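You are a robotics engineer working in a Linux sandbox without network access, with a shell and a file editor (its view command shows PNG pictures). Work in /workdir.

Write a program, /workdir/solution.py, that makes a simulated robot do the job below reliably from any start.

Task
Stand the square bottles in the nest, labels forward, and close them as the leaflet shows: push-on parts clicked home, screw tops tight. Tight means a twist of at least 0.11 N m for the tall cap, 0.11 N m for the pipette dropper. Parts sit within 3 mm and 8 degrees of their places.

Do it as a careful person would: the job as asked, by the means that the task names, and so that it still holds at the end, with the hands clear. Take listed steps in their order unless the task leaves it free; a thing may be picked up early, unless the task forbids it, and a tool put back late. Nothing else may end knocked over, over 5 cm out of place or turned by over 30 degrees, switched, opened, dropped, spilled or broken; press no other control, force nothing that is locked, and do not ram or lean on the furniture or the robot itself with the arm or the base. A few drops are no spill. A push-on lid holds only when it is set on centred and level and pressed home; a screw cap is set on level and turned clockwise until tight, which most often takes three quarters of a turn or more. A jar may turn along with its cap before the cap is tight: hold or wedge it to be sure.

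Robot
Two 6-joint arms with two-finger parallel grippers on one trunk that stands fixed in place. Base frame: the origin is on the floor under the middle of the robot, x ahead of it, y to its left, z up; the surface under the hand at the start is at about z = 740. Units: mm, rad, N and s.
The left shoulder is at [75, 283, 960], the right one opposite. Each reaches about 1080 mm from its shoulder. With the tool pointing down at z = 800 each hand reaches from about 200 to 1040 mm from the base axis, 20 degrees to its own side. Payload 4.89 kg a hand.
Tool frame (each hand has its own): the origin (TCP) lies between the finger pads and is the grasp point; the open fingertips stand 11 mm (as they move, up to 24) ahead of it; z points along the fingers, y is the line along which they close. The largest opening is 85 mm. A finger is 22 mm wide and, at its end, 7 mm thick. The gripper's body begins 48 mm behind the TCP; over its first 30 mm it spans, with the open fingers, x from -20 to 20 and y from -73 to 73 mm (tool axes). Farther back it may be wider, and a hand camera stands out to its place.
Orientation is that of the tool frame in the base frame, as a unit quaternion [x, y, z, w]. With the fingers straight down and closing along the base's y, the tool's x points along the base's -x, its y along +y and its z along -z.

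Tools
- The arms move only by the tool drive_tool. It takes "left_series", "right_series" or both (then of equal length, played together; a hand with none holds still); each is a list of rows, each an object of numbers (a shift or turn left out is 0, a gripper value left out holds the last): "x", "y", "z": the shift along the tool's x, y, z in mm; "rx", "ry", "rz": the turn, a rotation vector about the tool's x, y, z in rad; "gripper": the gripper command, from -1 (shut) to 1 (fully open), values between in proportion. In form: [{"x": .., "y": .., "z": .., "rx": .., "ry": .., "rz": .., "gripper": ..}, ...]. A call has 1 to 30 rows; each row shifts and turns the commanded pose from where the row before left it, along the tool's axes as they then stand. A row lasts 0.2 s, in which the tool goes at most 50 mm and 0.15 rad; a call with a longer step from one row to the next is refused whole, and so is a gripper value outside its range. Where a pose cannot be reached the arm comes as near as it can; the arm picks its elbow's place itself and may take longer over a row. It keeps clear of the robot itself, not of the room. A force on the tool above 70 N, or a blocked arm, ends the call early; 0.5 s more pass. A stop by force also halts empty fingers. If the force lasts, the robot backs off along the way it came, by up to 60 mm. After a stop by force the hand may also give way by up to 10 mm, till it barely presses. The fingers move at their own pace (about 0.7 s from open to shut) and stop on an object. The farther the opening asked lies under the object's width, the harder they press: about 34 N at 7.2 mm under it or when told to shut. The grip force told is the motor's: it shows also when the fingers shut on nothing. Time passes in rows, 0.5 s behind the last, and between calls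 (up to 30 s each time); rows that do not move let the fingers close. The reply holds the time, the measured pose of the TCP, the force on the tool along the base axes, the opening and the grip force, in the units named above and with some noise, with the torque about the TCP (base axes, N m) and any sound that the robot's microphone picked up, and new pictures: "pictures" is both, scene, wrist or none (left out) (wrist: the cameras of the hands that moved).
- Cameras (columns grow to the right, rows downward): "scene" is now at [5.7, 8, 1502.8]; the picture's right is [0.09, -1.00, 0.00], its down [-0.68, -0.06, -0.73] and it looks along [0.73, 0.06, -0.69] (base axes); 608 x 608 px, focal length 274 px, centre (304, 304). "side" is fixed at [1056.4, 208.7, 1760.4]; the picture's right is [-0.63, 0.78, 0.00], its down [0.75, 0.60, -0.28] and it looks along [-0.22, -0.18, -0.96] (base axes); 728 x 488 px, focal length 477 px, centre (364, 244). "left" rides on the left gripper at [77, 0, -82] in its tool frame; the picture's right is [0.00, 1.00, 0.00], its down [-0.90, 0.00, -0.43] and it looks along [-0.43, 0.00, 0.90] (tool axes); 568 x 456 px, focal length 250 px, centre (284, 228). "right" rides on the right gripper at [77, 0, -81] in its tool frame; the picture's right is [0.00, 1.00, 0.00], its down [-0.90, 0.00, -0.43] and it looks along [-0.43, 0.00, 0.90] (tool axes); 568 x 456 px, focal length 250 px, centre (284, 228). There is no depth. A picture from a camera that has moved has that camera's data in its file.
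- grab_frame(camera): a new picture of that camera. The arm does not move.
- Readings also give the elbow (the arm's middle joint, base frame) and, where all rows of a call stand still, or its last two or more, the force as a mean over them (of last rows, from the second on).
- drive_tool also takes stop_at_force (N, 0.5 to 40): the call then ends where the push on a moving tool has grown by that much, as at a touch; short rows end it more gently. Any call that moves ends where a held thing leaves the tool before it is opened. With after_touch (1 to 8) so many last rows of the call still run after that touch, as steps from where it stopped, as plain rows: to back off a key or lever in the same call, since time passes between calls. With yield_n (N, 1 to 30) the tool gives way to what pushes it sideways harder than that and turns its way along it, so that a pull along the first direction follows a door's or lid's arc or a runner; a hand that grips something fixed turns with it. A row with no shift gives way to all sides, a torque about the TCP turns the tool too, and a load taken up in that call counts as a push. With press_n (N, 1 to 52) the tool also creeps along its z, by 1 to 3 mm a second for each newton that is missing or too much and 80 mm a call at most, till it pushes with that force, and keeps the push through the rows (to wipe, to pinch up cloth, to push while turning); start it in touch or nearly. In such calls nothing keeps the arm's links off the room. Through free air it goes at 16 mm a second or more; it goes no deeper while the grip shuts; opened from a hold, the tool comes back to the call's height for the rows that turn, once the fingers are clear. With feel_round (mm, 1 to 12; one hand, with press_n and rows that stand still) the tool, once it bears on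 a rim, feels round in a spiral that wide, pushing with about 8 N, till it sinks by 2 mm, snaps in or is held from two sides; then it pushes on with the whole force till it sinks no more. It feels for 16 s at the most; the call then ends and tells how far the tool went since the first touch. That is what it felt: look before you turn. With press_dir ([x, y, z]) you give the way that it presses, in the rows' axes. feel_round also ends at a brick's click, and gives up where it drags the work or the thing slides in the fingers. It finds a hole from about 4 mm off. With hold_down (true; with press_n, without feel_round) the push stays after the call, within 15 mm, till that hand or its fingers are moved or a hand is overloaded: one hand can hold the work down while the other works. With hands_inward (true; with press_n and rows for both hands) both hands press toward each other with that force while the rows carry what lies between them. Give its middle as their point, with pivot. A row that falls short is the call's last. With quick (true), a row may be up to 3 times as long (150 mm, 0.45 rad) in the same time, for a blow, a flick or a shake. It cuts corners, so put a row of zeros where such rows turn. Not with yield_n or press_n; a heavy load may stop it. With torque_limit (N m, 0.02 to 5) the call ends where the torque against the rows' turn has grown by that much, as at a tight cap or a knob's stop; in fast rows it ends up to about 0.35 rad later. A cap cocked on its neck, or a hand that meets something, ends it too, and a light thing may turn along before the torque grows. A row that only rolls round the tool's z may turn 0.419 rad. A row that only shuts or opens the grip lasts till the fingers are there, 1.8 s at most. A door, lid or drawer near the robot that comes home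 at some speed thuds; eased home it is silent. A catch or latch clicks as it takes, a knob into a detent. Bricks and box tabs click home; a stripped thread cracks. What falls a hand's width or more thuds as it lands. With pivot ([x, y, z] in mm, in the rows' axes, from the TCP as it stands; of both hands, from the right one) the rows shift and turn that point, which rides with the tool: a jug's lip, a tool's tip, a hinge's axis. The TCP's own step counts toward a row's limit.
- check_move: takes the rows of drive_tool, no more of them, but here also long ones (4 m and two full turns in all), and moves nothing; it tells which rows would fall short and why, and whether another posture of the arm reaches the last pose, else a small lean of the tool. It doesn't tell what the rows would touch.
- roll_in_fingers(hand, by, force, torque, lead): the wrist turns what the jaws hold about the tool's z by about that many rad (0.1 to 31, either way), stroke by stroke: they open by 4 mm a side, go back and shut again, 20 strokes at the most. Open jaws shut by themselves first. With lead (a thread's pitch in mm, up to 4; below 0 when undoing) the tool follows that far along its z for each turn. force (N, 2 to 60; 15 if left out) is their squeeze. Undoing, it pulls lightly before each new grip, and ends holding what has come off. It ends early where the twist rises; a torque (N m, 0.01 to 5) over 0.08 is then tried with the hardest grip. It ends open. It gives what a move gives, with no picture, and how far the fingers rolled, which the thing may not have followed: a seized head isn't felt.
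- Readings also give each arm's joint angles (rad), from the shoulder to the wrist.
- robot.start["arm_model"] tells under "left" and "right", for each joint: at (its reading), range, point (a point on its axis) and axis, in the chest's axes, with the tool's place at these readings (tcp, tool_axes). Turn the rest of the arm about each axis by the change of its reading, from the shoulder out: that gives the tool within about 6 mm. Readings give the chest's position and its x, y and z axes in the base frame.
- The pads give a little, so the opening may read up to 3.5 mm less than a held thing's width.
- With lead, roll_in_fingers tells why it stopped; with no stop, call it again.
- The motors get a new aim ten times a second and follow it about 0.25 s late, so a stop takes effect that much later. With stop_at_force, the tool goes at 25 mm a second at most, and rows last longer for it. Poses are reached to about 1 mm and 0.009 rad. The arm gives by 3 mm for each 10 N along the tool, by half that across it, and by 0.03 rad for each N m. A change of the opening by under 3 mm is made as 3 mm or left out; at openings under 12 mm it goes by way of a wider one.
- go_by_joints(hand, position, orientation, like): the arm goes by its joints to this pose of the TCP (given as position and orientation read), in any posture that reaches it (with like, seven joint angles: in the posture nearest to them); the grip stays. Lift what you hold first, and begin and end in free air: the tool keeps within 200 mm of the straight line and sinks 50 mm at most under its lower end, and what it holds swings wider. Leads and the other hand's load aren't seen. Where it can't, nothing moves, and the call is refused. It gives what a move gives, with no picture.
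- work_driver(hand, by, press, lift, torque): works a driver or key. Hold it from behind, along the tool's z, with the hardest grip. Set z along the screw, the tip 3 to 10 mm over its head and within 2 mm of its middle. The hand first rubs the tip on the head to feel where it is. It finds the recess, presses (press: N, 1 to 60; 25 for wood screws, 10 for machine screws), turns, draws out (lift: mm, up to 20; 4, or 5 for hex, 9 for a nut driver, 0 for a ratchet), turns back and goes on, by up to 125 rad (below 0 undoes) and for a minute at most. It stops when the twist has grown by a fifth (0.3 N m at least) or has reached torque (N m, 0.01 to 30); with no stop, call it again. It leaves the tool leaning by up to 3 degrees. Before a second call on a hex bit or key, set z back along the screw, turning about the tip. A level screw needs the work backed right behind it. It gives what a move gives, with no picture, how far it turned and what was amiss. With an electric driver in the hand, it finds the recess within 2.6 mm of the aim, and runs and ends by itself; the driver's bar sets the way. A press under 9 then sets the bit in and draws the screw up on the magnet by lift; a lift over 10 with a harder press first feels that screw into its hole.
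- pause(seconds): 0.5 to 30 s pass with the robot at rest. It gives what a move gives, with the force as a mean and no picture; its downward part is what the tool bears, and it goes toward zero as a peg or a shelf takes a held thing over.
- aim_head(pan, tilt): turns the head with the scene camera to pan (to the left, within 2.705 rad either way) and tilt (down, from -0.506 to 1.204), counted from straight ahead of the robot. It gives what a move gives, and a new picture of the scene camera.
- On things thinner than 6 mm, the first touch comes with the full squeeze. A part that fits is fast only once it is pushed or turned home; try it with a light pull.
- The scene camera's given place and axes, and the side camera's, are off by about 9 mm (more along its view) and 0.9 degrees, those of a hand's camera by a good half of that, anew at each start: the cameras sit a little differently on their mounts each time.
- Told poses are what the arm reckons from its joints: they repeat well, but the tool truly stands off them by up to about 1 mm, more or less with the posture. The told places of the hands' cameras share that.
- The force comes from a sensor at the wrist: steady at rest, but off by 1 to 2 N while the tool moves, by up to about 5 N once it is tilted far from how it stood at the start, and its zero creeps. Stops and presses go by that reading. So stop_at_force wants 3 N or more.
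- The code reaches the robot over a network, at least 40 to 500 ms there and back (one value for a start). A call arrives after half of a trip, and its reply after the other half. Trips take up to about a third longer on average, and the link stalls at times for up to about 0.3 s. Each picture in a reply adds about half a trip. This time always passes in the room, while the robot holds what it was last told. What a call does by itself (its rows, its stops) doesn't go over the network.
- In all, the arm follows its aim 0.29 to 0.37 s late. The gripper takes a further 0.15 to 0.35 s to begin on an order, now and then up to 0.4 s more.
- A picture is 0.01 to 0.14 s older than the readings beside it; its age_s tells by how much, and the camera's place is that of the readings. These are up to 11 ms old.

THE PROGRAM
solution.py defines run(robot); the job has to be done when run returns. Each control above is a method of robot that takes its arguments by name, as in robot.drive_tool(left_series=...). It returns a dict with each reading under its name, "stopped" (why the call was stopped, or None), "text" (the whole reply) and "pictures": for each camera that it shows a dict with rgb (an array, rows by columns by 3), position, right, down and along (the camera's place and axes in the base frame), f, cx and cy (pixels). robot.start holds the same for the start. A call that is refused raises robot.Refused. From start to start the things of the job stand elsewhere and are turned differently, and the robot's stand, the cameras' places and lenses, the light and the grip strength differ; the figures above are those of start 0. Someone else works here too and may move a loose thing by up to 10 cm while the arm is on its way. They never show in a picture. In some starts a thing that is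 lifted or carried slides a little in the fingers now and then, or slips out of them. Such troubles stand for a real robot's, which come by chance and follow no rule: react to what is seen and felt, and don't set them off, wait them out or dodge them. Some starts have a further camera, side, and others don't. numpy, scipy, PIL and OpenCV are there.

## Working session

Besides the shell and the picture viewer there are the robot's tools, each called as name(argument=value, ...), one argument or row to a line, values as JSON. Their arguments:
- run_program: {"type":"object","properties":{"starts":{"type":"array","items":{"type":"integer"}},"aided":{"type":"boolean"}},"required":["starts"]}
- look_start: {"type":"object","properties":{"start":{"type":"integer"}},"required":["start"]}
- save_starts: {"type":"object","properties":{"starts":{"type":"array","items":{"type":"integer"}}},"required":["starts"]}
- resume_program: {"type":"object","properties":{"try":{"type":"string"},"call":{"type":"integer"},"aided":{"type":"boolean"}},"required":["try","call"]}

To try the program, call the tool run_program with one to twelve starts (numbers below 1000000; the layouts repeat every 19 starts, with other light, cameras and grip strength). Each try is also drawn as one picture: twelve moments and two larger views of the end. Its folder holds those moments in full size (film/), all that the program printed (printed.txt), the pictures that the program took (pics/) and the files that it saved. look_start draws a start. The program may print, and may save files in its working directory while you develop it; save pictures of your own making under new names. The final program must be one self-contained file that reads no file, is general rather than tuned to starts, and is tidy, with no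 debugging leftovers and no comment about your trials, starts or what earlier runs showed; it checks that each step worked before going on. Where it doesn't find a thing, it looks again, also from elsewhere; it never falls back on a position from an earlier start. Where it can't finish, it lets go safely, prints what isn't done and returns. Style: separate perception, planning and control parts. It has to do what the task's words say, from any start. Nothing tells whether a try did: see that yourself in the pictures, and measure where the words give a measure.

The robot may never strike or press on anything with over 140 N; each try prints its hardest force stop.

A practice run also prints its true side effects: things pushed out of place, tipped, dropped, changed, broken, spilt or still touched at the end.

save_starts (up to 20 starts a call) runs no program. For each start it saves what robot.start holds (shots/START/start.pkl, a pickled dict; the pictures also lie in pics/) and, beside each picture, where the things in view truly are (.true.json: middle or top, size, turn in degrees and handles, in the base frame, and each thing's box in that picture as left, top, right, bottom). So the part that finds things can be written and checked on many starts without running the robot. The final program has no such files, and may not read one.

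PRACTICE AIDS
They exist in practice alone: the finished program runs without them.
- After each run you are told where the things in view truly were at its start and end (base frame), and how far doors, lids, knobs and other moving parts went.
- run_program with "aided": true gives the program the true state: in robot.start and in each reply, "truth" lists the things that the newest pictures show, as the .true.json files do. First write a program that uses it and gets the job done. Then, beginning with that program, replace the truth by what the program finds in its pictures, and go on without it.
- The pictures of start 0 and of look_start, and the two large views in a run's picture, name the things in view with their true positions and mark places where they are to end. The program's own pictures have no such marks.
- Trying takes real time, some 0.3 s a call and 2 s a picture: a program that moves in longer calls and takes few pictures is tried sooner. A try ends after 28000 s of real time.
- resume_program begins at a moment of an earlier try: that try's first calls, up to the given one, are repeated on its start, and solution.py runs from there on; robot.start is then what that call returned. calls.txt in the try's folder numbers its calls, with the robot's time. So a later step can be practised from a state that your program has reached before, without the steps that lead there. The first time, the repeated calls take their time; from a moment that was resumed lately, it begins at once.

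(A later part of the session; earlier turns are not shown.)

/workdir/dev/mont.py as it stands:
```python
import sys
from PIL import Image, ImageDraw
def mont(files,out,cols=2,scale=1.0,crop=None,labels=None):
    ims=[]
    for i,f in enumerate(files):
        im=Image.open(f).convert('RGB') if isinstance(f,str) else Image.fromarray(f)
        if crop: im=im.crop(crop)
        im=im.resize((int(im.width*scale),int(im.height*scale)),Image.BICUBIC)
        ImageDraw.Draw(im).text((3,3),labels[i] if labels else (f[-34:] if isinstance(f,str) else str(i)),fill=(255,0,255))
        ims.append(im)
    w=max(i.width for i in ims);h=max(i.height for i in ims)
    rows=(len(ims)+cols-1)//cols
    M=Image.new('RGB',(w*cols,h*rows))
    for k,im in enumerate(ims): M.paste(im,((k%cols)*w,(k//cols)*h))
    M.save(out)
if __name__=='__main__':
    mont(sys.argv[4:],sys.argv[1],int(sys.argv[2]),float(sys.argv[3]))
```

View /workdir/pics/m1.png

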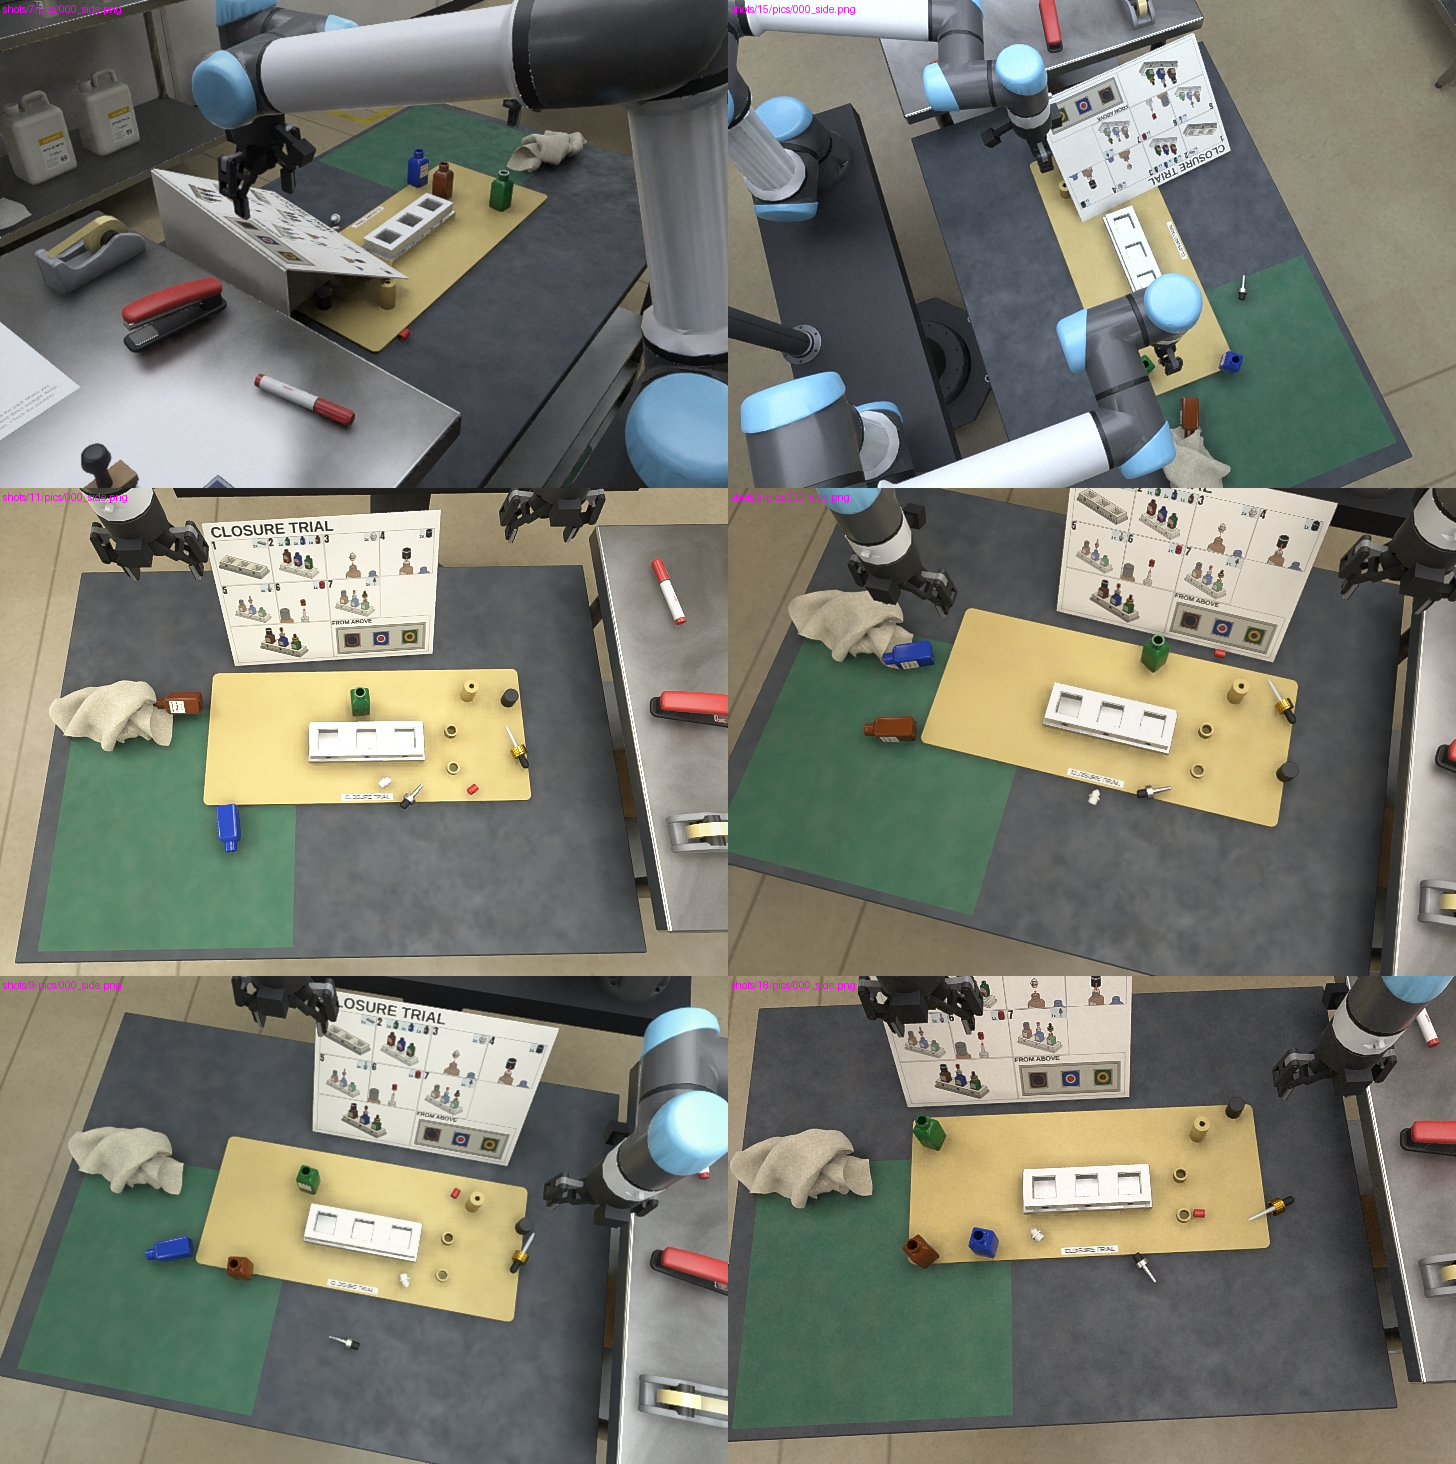

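View /workdir/pics/m2.png

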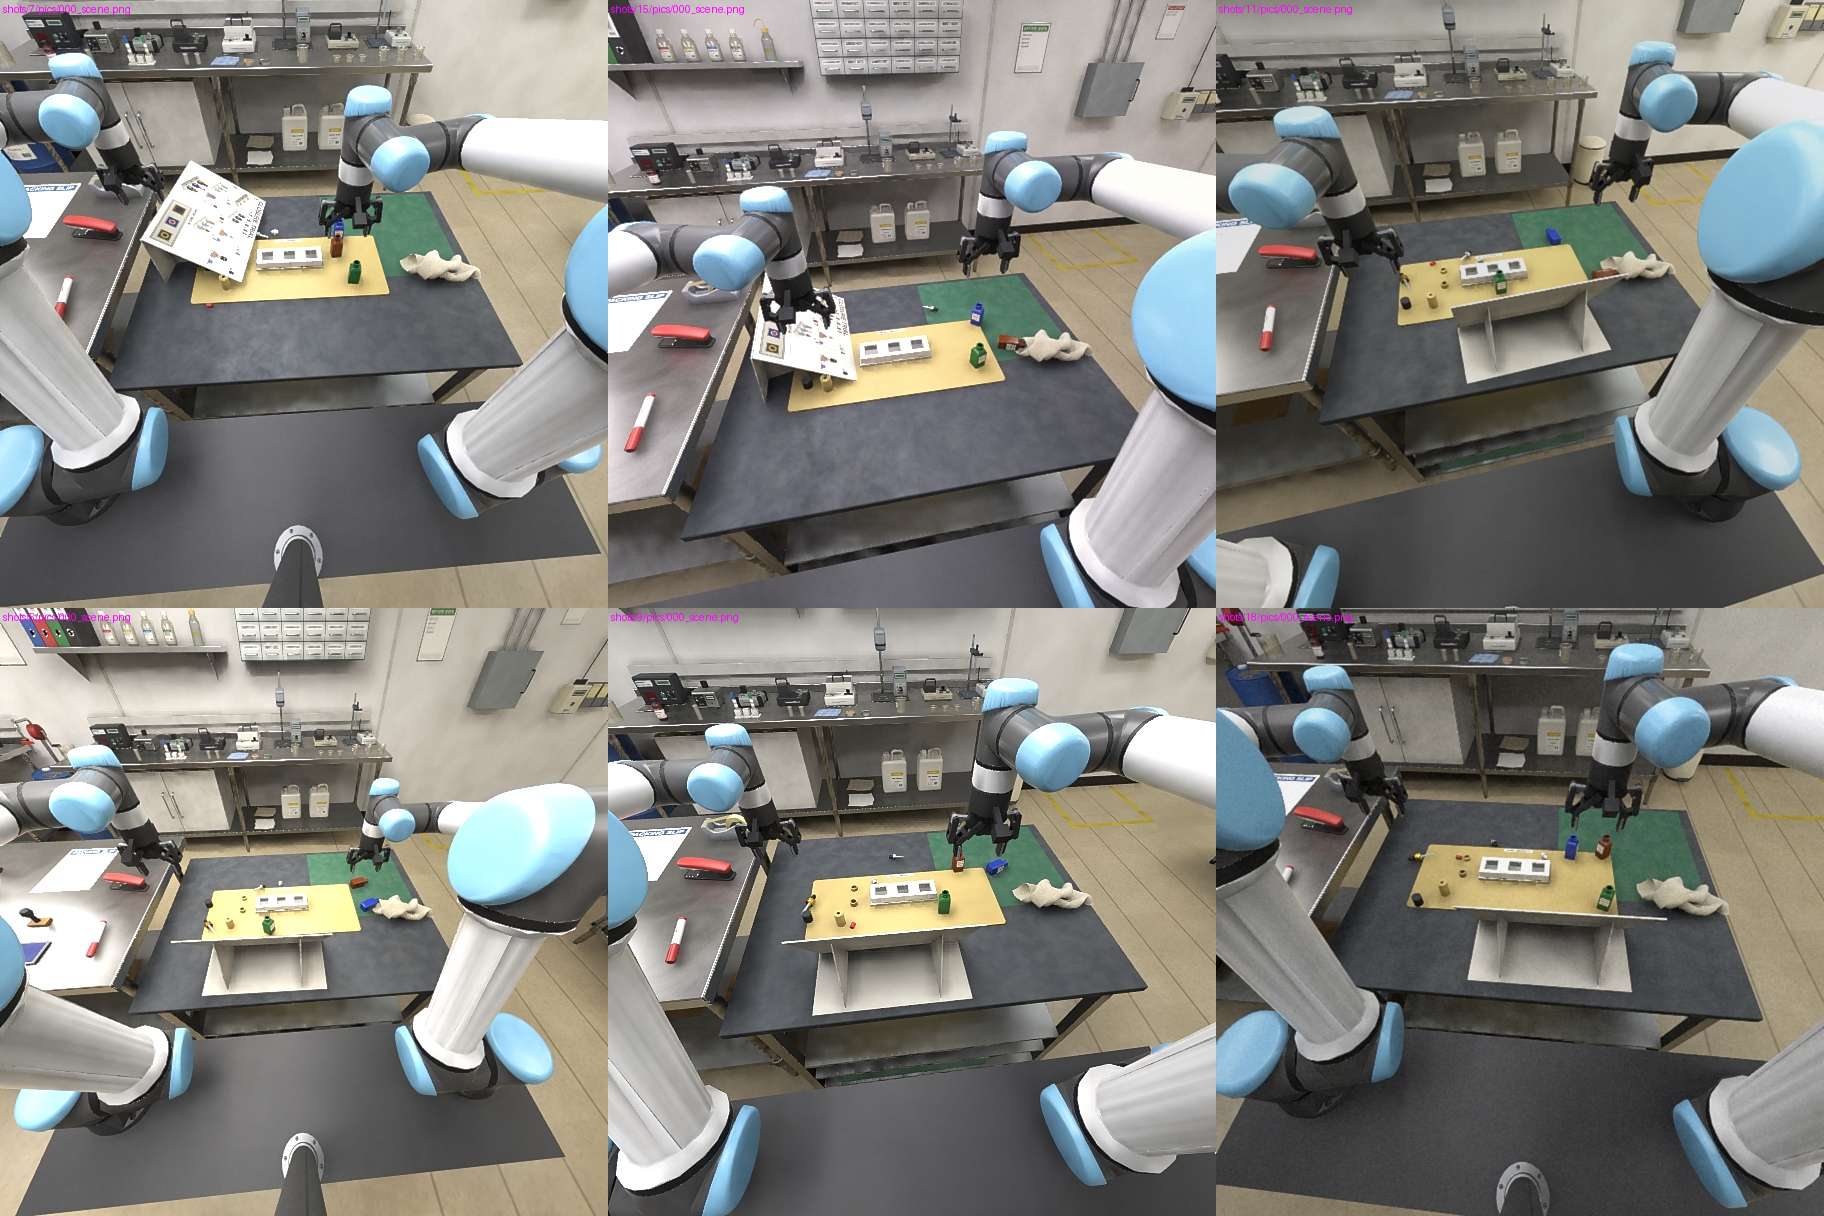

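```bash
cd /workdir; cat > dev/base0.py <<'E'
import numpy as np, pickle, time, os
from scipy.spatial.transform import Rotation as Rot, Slerp
def mk(R,p):
    T=np.eye(4);T[:3,:3]=R;T[:3,3]=p;return T
def pose(r,h): return mk(Rot.from_quat(r[h+'_orientation']).as_matrix(),r[h+'_position'])
DOWN=np.diag([-1.,1,-1])
def Rz(a): return Rot.from_euler('z',a,degrees=True).as_matrix()
def Ry(a): return Rot.from_euler('y',a,degrees=True).as_matrix()
def Rx(a): return Rot.from_euler('x',a,degrees=True).as_matrix()
class X:
    def __init__(s,robot):
        s.r=robot;s.last=robot.start;s.log=[]
    def T(s,h): return pose(s.last,h)
    def rows(s,A,B,v=45,w=0.14):
        rv=Rot.from_matrix(A[:3,:3].T@B[:3,:3]).as_rotvec()
        n=int(max(1,np.ceil(np.linalg.norm(B[:3,3]-A[:3,3])/v),np.ceil(np.linalg.norm(rv)/w)))
        P=[mk(A[:3,:3]@Rot.from_rotvec(rv*k/n).as_matrix(),A[:3,3]+(B[:3,3]-A[:3,3])*k/n) for k in range(n+1)]
        out=[]
        for a,b in zip(P,P[1:]):
            D=np.linalg.inv(a)@b;r=Rot.from_matrix(D[:3,:3]).as_rotvec()
            out.append(dict(zip(['x','y','z','rx','ry','rz'],map(float,[*D[:3,3],*r]))))
        return out
    def drive(s,h,rows,**k):
        s.last=s.r.drive_tool(**{h+'_series':rows},**k);return s.last
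    def go(s,h,R,p,v=45,w=0.14,**k):
        rows=s.rows(s.T(h),mk(R,p),v,w)
        for i in range(0,len(rows),30):
            s.drive(h,rows[i:i+30],**k)
            if s.last['stopped']: print('STOP',s.last['stopped']);break
        E=np.linalg.inv(mk(R,p))@s.T(h)
        print('go',h,np.round(p,1),'err',np.round(s.T(h)[:3,3]-p,2),np.round(Rot.from_matrix(E[:3,:3]).as_rotvec(),4),'t',s.last['time'])
        return s.last
    def grip(s,h,mm):
        return s.drive(h,[{'gripper':float(np.clip(mm/42.5-1,-1,1))}])
    def snap(s,h,tag=''):
        r=s.r.grab_frame(camera=h)
        s.log.append(dict(tag=tag,hand=h,pic=r['pictures'][h],reply={k:v for k,v in r.items() if k!='pictures'},last={k:v for k,v in s.last.items() if k!='pictures'}))
        return r
    def lookat(s,h,R,target,d,tag=''):
        cam=np.array([77,0,-82.]);al=np.array([-.43,0,.903])
        s.go(h,R,np.array(target)-R@(cam+d*al))
        return s.snap(h,tag)
    def save(s): pickle.dump(s.log,open('log.pkl','wb'))
E
cat dev/base0.py > solution.py; cat >> solution.py <<'E'
def run(robot):
    x=X(robot)
    print(os.getcwd(), os.cpu_count())
    t=time.time()
    x.go('right',DOWN,[720,-270,1080])
    print(x.last['text']); print(x.last.keys())
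    x.go('right',Rz(80)@DOWN,[740,-200,1050])
    x.go('right',Rz(160)@DOWN,[740,-100,1000])
    print(x.last['right_joint angles'])
    r=x.snap('right'); print(r['text'], r.keys())
    for y in (-95,-190,0):
        x.lookat('right',Rz(178)@Ry(-35)@DOWN,[545,y,890],260 if y==-95 else 170)
    for y in (-190,0):
        x.lookat('right',Rz(178)@Ry(-25)@DOWN,[565,y,820],180)
    x.go('right',Rz(170)@DOWN,[850,-10,1000])
    x.lookat('right',Rz(178)@Ry(-15)@DOWN,[790,-10,770],190)
    print(x.last['right_joint angles'])
    print(time.time()-t)
    x.save()
E
```

```text
(no output)
```

run_program(
  starts=[0],
  aided=true,
)

```text
start 0: the program ran to its end; ended at 25 s after 17 calls; force stops 0; side effects: closure leaflet is still touched; picture: runs/003_start0/film.png
truly, at the start (base frame, mm): amber square bottle middle [811.0, -212.0, 791.0], turned 176.0 degrees; blue square bottle middle [895.0, -218.0, 791.0], turned -27.0 degrees; green square bottle middle [713.0, -23.0, 791.0], turned 64.0 degrees; drip insert middle [922.0, -74.0, 749.0], turned -24.0 degrees; tall cap middle [935.0, 196.0, 754.0], turned 90.0 degrees; pour spout middle [925.0, 31.0, 752.0], turned -76.0 degrees; dust cap middle [682.0, 297.0, 755.0], turned 11.0 degrees; pipette dropper middle [685.0, 173.0, 762.0], turned 56.0 degrees; marker pen middle [550.0, 560.0, 909.0], turned -170.0 degrees; closure trial leaflet middle [496.0, -95.0, 873.0], turned 94.0 degrees; stapler arm middle [790.0, 558.0, 941.0], turned to -0.0 degrees (shut 0.0, open 9.0); stapler middle [790.0, 560.0, 916.0], turned -100.0 degrees; cheesecloth middle [720.0, -509.0, 768.0], its own corners [[736.0, -491.0, 749.0], [777.0, -401.0, 744.0], [744.0, -574.0, 770.0], [680.0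, -658.0, 741.0]], 21% lying open; bottle nest middle [790.0, -10.0, 766.0], turned 90.0 degrees; closure trial board middle [770.0, -10.0, 770.0], turned 90.0 degrees; ink pad middle [510.0, 750.0, 907.0], turned -90.0 degrees
truly, at the end (base frame, mm): amber square bottle middle [811.0, -212.0, 791.0], turned 176.0 degrees; blue square bottle middle [895.0, -218.0, 791.0], turned -27.0 degrees; green square bottle middle [713.0, -23.0, 791.0], turned 64.0 degrees; drip insert middle [922.0, -74.0, 749.0], turned -24.0 degrees; tall cap middle [935.0, 196.0, 754.0], turned 90.0 degrees; pour spout middle [925.0, 31.0, 752.0], turned -76.0 degrees; dust cap middle [682.0, 297.0, 755.0], turned 11.0 degrees; pipette dropper middle [685.0, 173.0, 762.0], turned 56.0 degrees; bottle nest middle [790.0, -10.0, 766.0], turned 90.0 degrees; closure trial board middle [770.0, -10.0, 770.0], turned 90.0 degrees; marker pen middle [550.0, 560.0, 909.0], turned -170.0 degrees; stapler arm middle [790.0, 558.0, 941.0], turned to -0.0 degrees (shut 0.0, open 9.0); stapler middle [790.0, 560.0, 916.0], turned -100.0 degrees; closure trial leaflet middle [496.0, -95.0, 873.0], turned 94.0 degrees; ink pad middle [510.0, 750.0, 907.0], turned -90.0 degrees
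truly, parts that move: stapler arm turns from 0 (shut) to 9 (open) degrees: -0 at the start, -0 to -0 on the way, -0 at the end
/workdir/runs/003_start0 2
go right [ 720 -270 1080] err [-0.3 -0.3  0. ] [0. 0. 0.] t 1.4
time: 1.4
left_position: [599.4, 345.6, 1047.3]
left_orientation: [0.001, 1.0, 0.0, 0.001]
left_ft_force: [-0.5, 0.0, -0.2]
left_torque: [-0.01, -0.08, 0.0]
left_grip_width: 85.2
left_finger_force: 0.0
left_joint angles: [-0.112, 0.11, 0.0, 1.7, 1.812, 1.571, -0.112]
left_elbow: [107.0, 418.1, 1382.2]
right_position: [719.7, -270.3, 1080.0]
right_orientation: [0.0, 1.0, 0.0, 0.0]
right_ft_force: [-0.3, 0.0, -0.3]
right_torque: [0.01, -0.06, 0.0]
right_grip_width: 85.2
right_finger_force: 0.0
right_joint angles: [0.024, 0.417, 0.0, 1.222, 1.639, 1.571, 0.024]
right_elbow: [231.9, -409.0, 1349.1]
right joints allow a turn about the tool's z of: [2.967, -2.967]
chest position: [0.1, 0.1, 960.0]
chest axes: [[1.0, 0.0, 0.0], [0.0, 1.0, 0.0], [0.0, 0.0, 1.0]]
head pan, tilt: [0.086, 0.754]
dict_keys(['stopped', 'text', 'time', 'left_position', 'left_orientation', 'left_ft_force', 'left_torque', 'left_grip_width', 'left_finger_force', 'left_joint angles', 'left_elbow', 'right_position', 'right_orientation', 'right_ft_force', 'right_torque', 'right_grip_width', 'right_finger_force', 'right_joint angles', 'right_elbow', "right joints allow a turn about the tool's z of", 'chest position', 'chest axes', 'head pan, tilt', 'truth', 'pictures'])
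go right [ 740 -200 1050] err [ 0.5  0.5 -0.3] [-0.0028  0.0002 -0.0004] t 4.2
go right [ 740 -100 1000] err [ 0.4  0.3 -0.1] [0.001  0.0059 0.0006] t 7.0
[0.262, 0.634, 0.0, 1.094, 1.733, 1.573, -2.531]
taken dict_keys(['stopped', 'text', 'taken', 'truth', 'pictures'])
go right [661.1 -99.1 995.2] err [-0.47 -0.05  1.31] [ 0.003   0.0015 -0.0023] t 9.1
go right [ 582.8 -191.3  950.8] err [ 0.   -0.68 -0.31] [-0.0022 -0.0048  0.0015] t 10.9
go right [582.8  -1.3 950.8] err [ 0.8  -0.68  0.09] [-0.0014  0.0034 -0.003 ] t 13.9
go right [ 599.4 -191.2  892.8] err [-1.68  1.5   0.08] [ 0.0031 -0.0075  0.0034] t 16.9
go right [599.4  -1.2 892.8] err [-0.08 -0.9  -0.22] [-0.0059  0.0008 -0.0008] t 19.9
go right [ 850  -10 1000] err [-15.9  -1.3  -6.2] [ 0.0062 -0.0206 -0.0124] t 22.7
go right [817.7 -11.  855.3] err [ 0.49 -0.33 30.6 ] [0.0099 0.0552 0.0262] t 24.3
[0.316, 1.33, 0.0, 0.038, 1.176, 1.492, -2.773]
18.9006929397583
```

```bash
cd /workdir; ls runs/003_start0 runs/003_start0/*/; cat runs/003_start0/calls.txt | cut -c1-200; python3 dev/mont.py pics/m1.png 3 1.1 $(ls runs/003_start0/pics/*_right.png | tail -7 | head -6)
```

```text
runs/003_start0:
calls.txt
film
film.png
log.pkl
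pics
printed.txt
solution.py

runs/003_start0/film/:
00_0s.png
01_0s.png
02_7s.png
03_7s.png
04_7s.png
05_14s.png
06_14s.png
07_20s.png
08_20s.png
09_20s.png
10_25s.png
11_25s.png

runs/003_start0/pics/:
000_left.json
000_left.png
000_right.json
000_right.png
000_scene.json
000_scene.png
000_side.json
000_side.png
005_right.json
005_right.png
007_right.json
007_right.png
009_right.json
009_right.png
012_right.json
012_right.png
014_right.json
014_right.png
017_right.json
017_right.png
020_right.json
020_right.png
1 1.4 s drive_tool
2 4.2 s drive_tool
3 7.0 s drive_tool
4 7.2 s grab_frame
5 9.1 s drive_tool
6 9.2 s grab_frame
7 10.9 s drive_tool
8 11.1 s grab_frame
9 13.9 s drive_tool
10 14.2 s grab_frame
11 16.9 s drive_tool
12 17.1 s grab_frame
13 19.9 s drive_tool
14 20.1 s grab_frame
15 22.7 s drive_tool
16 24.3 s drive_tool
17 24.5 s grab_frame
```

View /workdir/pics/m1.png

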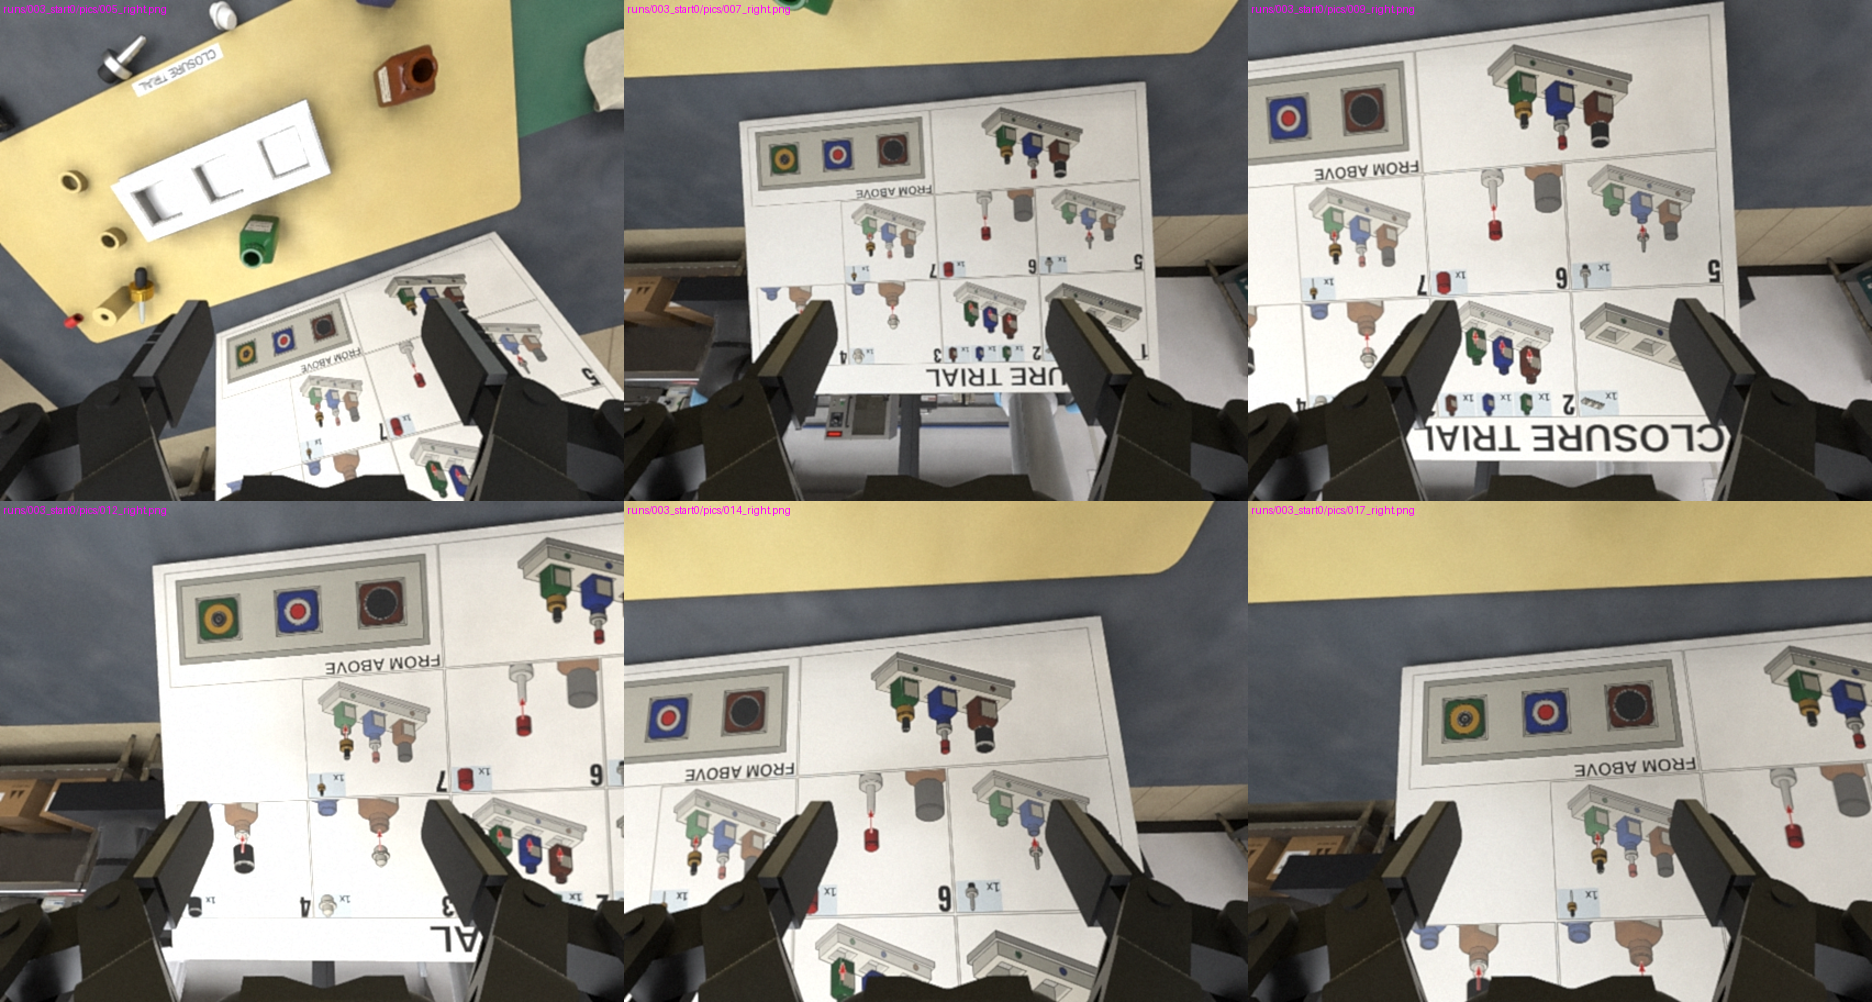

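View /workdir/runs/003_start0/film.png

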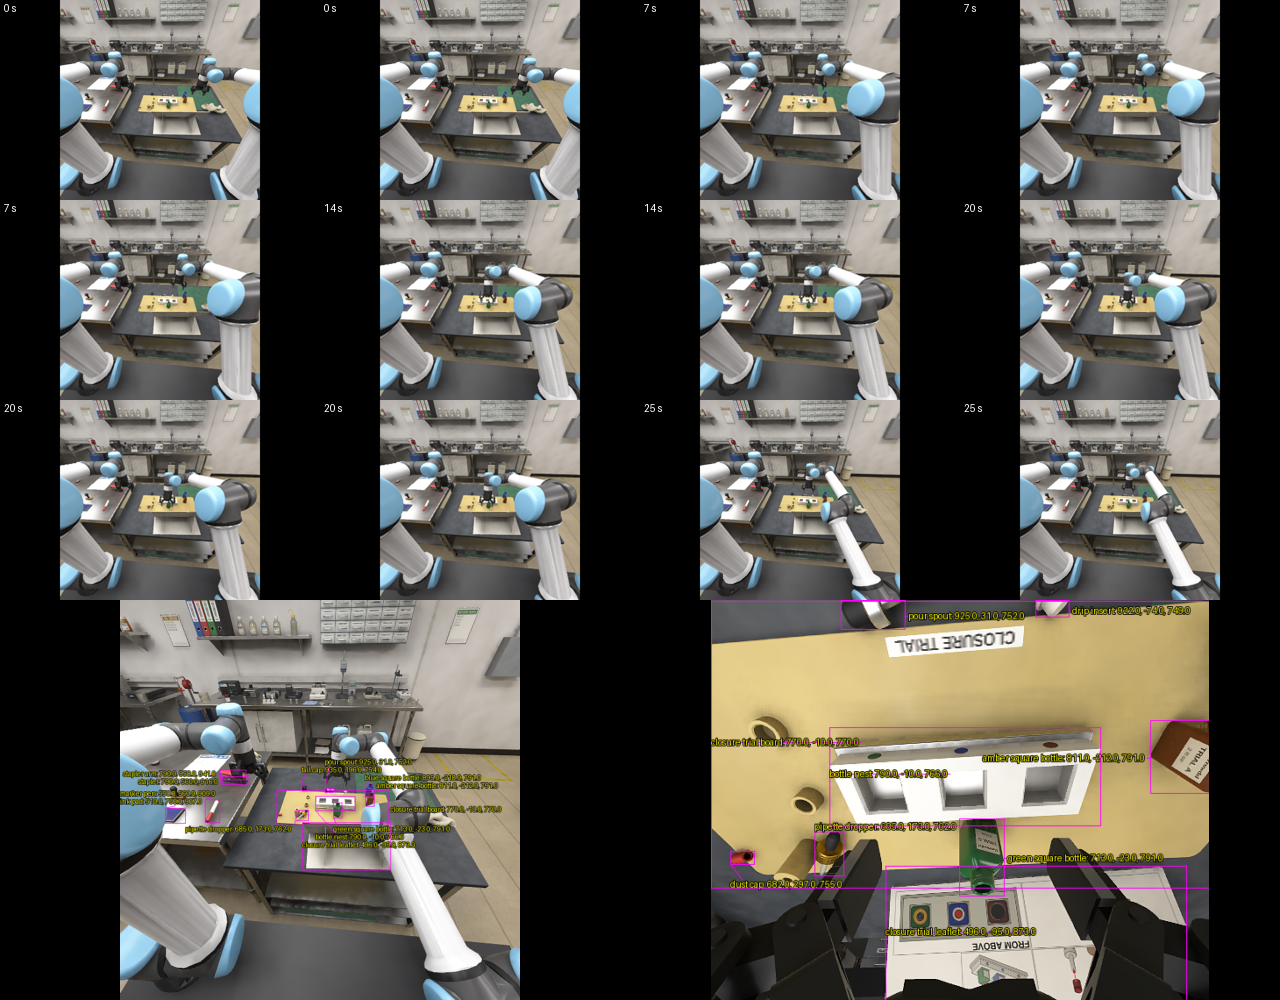

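```bash
cd /workdir; cat > dev/c1.py <<'E'
import sys;sys.path.insert(0,'dev')
from base0 import *
np.set_printoptions(suppress=True,precision=2,linewidth=200)
for s in range(20):
    d=pickle.load(open(f'shots/{s}/start.pkl','rb'))
    o=[]
    for h in('left','right'):
        p=d['pictures'][h];C=mk(np.c_[p['right'],p['down'],p['along']],p['position'])
        m=d['arm_model'][h];T=mk(np.array(m['tool_axes']).T,np.array(m['tcp'])+[0,0,960])
        E=np.linalg.inv(T)@C
        o+=[E[:3,3],Rot.from_matrix(E[:3,:3]).as_euler('ZYX',degrees=True),p['f'],p['rgb'].shape[:2],np.round(T[:3,3])]
    print(s,*o,d['pictures']['scene']['f'],'side' in d['pictures'])
E
python3 dev/c1.py; python3 dev/mont.py pics/m1.png 4 0.8 shots/{1,2,3,4,5,6,8,9,10,12,13,14}/pics/000_right.png
cat dev/base0.py > solution.py; cat >> solution.py <<'E'
def run(robot):
    x=X(robot)
    cam=np.array([77,0,-82.])
    def view(h,yaw,tilt,target,height,ahead,tag):
        R=Rz(yaw)@Ry(-tilt)@DOWN
        c=np.array(target,float)+Rz(yaw)@[-ahead,0,height]
        p=c-R@cam
        q=x.T(h)
        if q[2,3]<870: x.go(h,q[:3,:3],[q[0,3],q[1,3],875])
        if p[2]<870: x.go(h,R,[p[0],p[1],875])
        x.go(h,R,p); x.drive(h,[{},{},{}]); x.snap(h,tag)
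    x.go('right',DOWN,[650,-300,1080])
    x.go('left',DOWN,[650,350,1080])
    for yaw,tilt,hh,ah in [(0,0,260,80),(-60,0,240,80),(-120,0,240,80),(-170,-10,220,60),(60,0,220,80),(-90,30,180,160),(-90,-25,240,0),(-170,25,150,130),(0,-20,200,0),(100,10,200,100)]:
        view('left',yaw,tilt,[700,200,748],hh,ah,'cal')
    for yaw in (-90,-150,0): view('left',yaw,0,[743,288,748],112,15,'dust')
    view('left',-81,25,[743,288,748],72,35,'dust')
    view('left',-170,25,[743,288,748],72,35,'dust')
    view('left',9,25,[743,288,748],72,35,'dust')
    for yaw in (23,-157): 
        view('left',yaw,0,[741,417,740],112,25,'dropper')
        view('left',yaw,20,[741,417,740],82,35,'dropper')
    view('left',-90,20,[545,372,748],110,55,'tall')
    view('left',-160,20,[545,372,748],110,75,'tall')
    x.go('left',Rz(-90)@DOWN,[650,380,1050])
    for yaw,tilt,hh,ah in [(0,0,260,80),(60,0,240,80),(120,0,240,80),(170,-10,220,60),(-60,0,220,80),(90,30,190,160),(90,-25,240,0),(170,25,170,130),(0,-20,220,0),(-100,10,200,100)]:
        view('right',yaw,tilt,[740,-40,748],hh,ah,'cal')
    for yaw in (36,126,-54): view('right',yaw,0,[769,-3,748],140,15,'insert')
    view('right',36,20,[769,-3,748],85,30,'insert')
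    view('right',-50,0,[837,184,740],115,25,'spout')
    view('right',-50,20,[837,184,740],85,35,'spout')
    view('right',40,20,[837,184,740],95,35,'spout')
    x.go('right',DOWN,[750,-150,900])
    view('right',0,45,[785,-91,748],130,110,'blue')
    view('right',40,45,[796,-198,748],130,110,'amber')
    view('right',90,45,[577,-189,748],100,125,'green')
    view('right',68,60,[577,-189,748],75,150,'green')
    x.save()
E
```

```text
0 [ 76.73  -0.61 -81.57] [ 89.9   -0.01 -25.46] 250.5 (456, 568) [ 599.  346. 1047.] [ 77.64   0.99 -80.95] [ 89.91  -0.03 -25.44] 250.5 (456, 568) [ 657. -271. 1001.] 273.8 True
1 [ 77.02  -0.61 -81.48] [ 90.12  -0.07 -25.39] 250.5 (456, 568) [ 572.  267. 1079.] [ 76.86   1.01 -81.25] [ 90.11  -0.06 -25.4 ] 250.5 (456, 568) [ 547. -240. 1001.] 287.7 True
2 [ 77.42  -0.5  -81.48] [ 89.94  -0.01 -25.38] 250.5 (456, 568) [ 694.  350. 1064.] [ 76.11   0.45 -80.88] [ 89.94  -0.02 -25.37] 250.5 (456, 568) [ 544. -134. 1078.] 265.5 True
3 [ 76.62  -0.07 -81.38] [ 90.01  -0.   -25.46] 250.5 (456, 568) [ 647.  330. 1030.] [ 77.7   -0.95 -80.89] [ 90.01  -0.01 -25.45] 250.5 (456, 568) [ 538. -160. 1098.] 291.6 True
4 [ 77.32  -0.18 -81.28] [ 89.98  -0.02 -25.55] 250.5 (456, 568) [ 528.  189. 1104.] [ 75.97   0.48 -81.13] [ 89.97  -0.01 -25.55] 250.5 (456, 568) [ 679. -278. 1019.] 308.6 True
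5 [ 76.28   0.1  -81.32] [ 89.95  -0.05 -25.5 ] 250.5 (456, 568) [ 552.  366. 1079.] [ 78.17  -0.6  -81.13] [ 89.97  -0.06 -25.5 ] 250.5 (456, 568) [ 653. -282.  964.] 230.5 True
6 [ 76.66  -0.74 -81.44] [ 90.06  -0.03 -25.45] 250.5 (456, 568) [ 533.  174. 1077.] [ 77.68   0.74 -81.02] [ 90.05  -0.02 -25.44] 250.5 (456, 568) [ 563. -200. 1029.] 275.8 True
7 [ 77.4   -0.01 -81.5 ] [ 90.04  -0.03 -25.46] 250.5 (456, 568) [ 686.  375. 1018.] [ 75.73  -0.12 -80.97] [ 90.02  -0.04 -25.45] 250.5 (456, 568) [ 538. -158. 1005.] 286.5 True
8 [ 76.72   0.09 -81.58] [ 90.01  -0.05 -25.48] 250.5 (456, 568) [ 531.  179. 1011.] [ 76.74  -1.17 -81.15] [ 89.99  -0.05 -25.48] 250.5 (456, 568) [ 617. -196. 1080.] 262.8 True
9 [ 76.74  -0.72 -81.46] [ 90.09  -0.04 -25.47] 250.5 (456, 568) [694. 279. 998.] [ 77.59   0.49 -81.01] [ 90.09  -0.02 -25.48] 250.5 (456, 568) [ 519. -212. 1091.] 297.0 True
10 [ 76.59  -0.28 -81.51] [ 89.95   0.   -25.51] 250.5 (456, 568) [ 711.  350. 1027.] [ 78.6    0.55 -80.8 ] [ 89.96   0.03 -25.48] 250.5 (456, 568) [ 653. -282. 1027.] 277.0 True
11 [ 76.52   0.28 -81.58] [ 90.07  -0.08 -25.57] 250.5 (456, 568) [ 533.  175. 1055.] [ 77.28  -1.42 -80.92] [ 90.07  -0.08 -25.59] 250.5 (456, 568) [ 626. -405. 1104.] 313.2 True
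12 [ 76.32  -0.25 -81.48] [ 89.95  -0.04 -25.4 ] 250.5 (456, 568) [ 657.  218. 1012.] [ 78.34  -0.67 -80.85] [ 89.96  -0.04 -25.39] 250.5 (456, 568) [ 682. -368. 1025.] 263.2 True
13 [ 77.17  -0.03 -81.42] [ 90.02  -0.11 -25.49] 250.5 (456, 568) [ 708.  324. 1021.] [ 76.01  -0.47 -81.19] [ 90.01  -0.11 -25.48] 250.5 (456, 568) [ 636. -211. 1022.] 242.9 True
14 [ 77.52   0.09 -81.58] [ 90.09   0.04 -25.58] 250.5 (456, 568) [ 528.  187. 1091.] [ 75.38  -0.39 -81.11] [ 90.06   0.03 -25.58] 250.5 (456, 568) [ 604. -230. 1093.] 239.4 True
15 [ 77.32  -0.45 -81.58] [ 89.93  -0.03 -25.45] 250.5 (456, 568) [ 541.  146. 1045.] [ 76.06   1.09 -80.84] [ 89.95  -0.02 -25.45] 250.5 (456, 568) [ 609. -291. 1100.] 305.4 True
16 [ 76.62  -0.55 -81.38] [ 90.05  -0.05 -25.53] 250.5 (456, 568) [ 551.  242. 1100.] [ 77.94   0.23 -81.06] [ 90.05  -0.06 -25.55] 250.5 (456, 568) [ 681. -250. 1042.] 290.6 True
17 [ 76.18  -0.56 -81.52] [ 90.05   0.   -25.48] 250.5 (456, 568) [ 583.  339. 1102.] [ 78.71   0.05 -80.99] [ 90.04  -0.01 -25.5 ] 250.5 (456, 568) [ 610. -180. 1000.] 254.5 True
18 [ 76.5   -0.81 -81.5 ] [ 89.98  -0.04 -25.49] 250.5 (456, 568) [ 640.  419. 1010.] [ 78.06   0.75 -80.94] [ 89.99  -0.03 -25.48] 250.5 (456, 568) [ 550. -110. 1066.] 310.7 True
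19 [ 77.08  -0.74 -81.32] [ 90.04  -0.03 -25.58] 250.5 (456, 568) [ 680.  423. 1079.] [ 76.68   1.15 -81.22] [ 90.03  -0.03 -25.59] 250.5 (456, 568) [ 567. -229. 1073.] 248.5 True
```

View /workdir/pics/m1.png

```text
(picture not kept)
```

```bash
cd /workdir; sed -i "s/^        print('go',h/        if np.abs(s.T(h)[:3,3]-p).max()>3: print('go',h/" solution.py dev/base0.py
```

```text
(no output)
```

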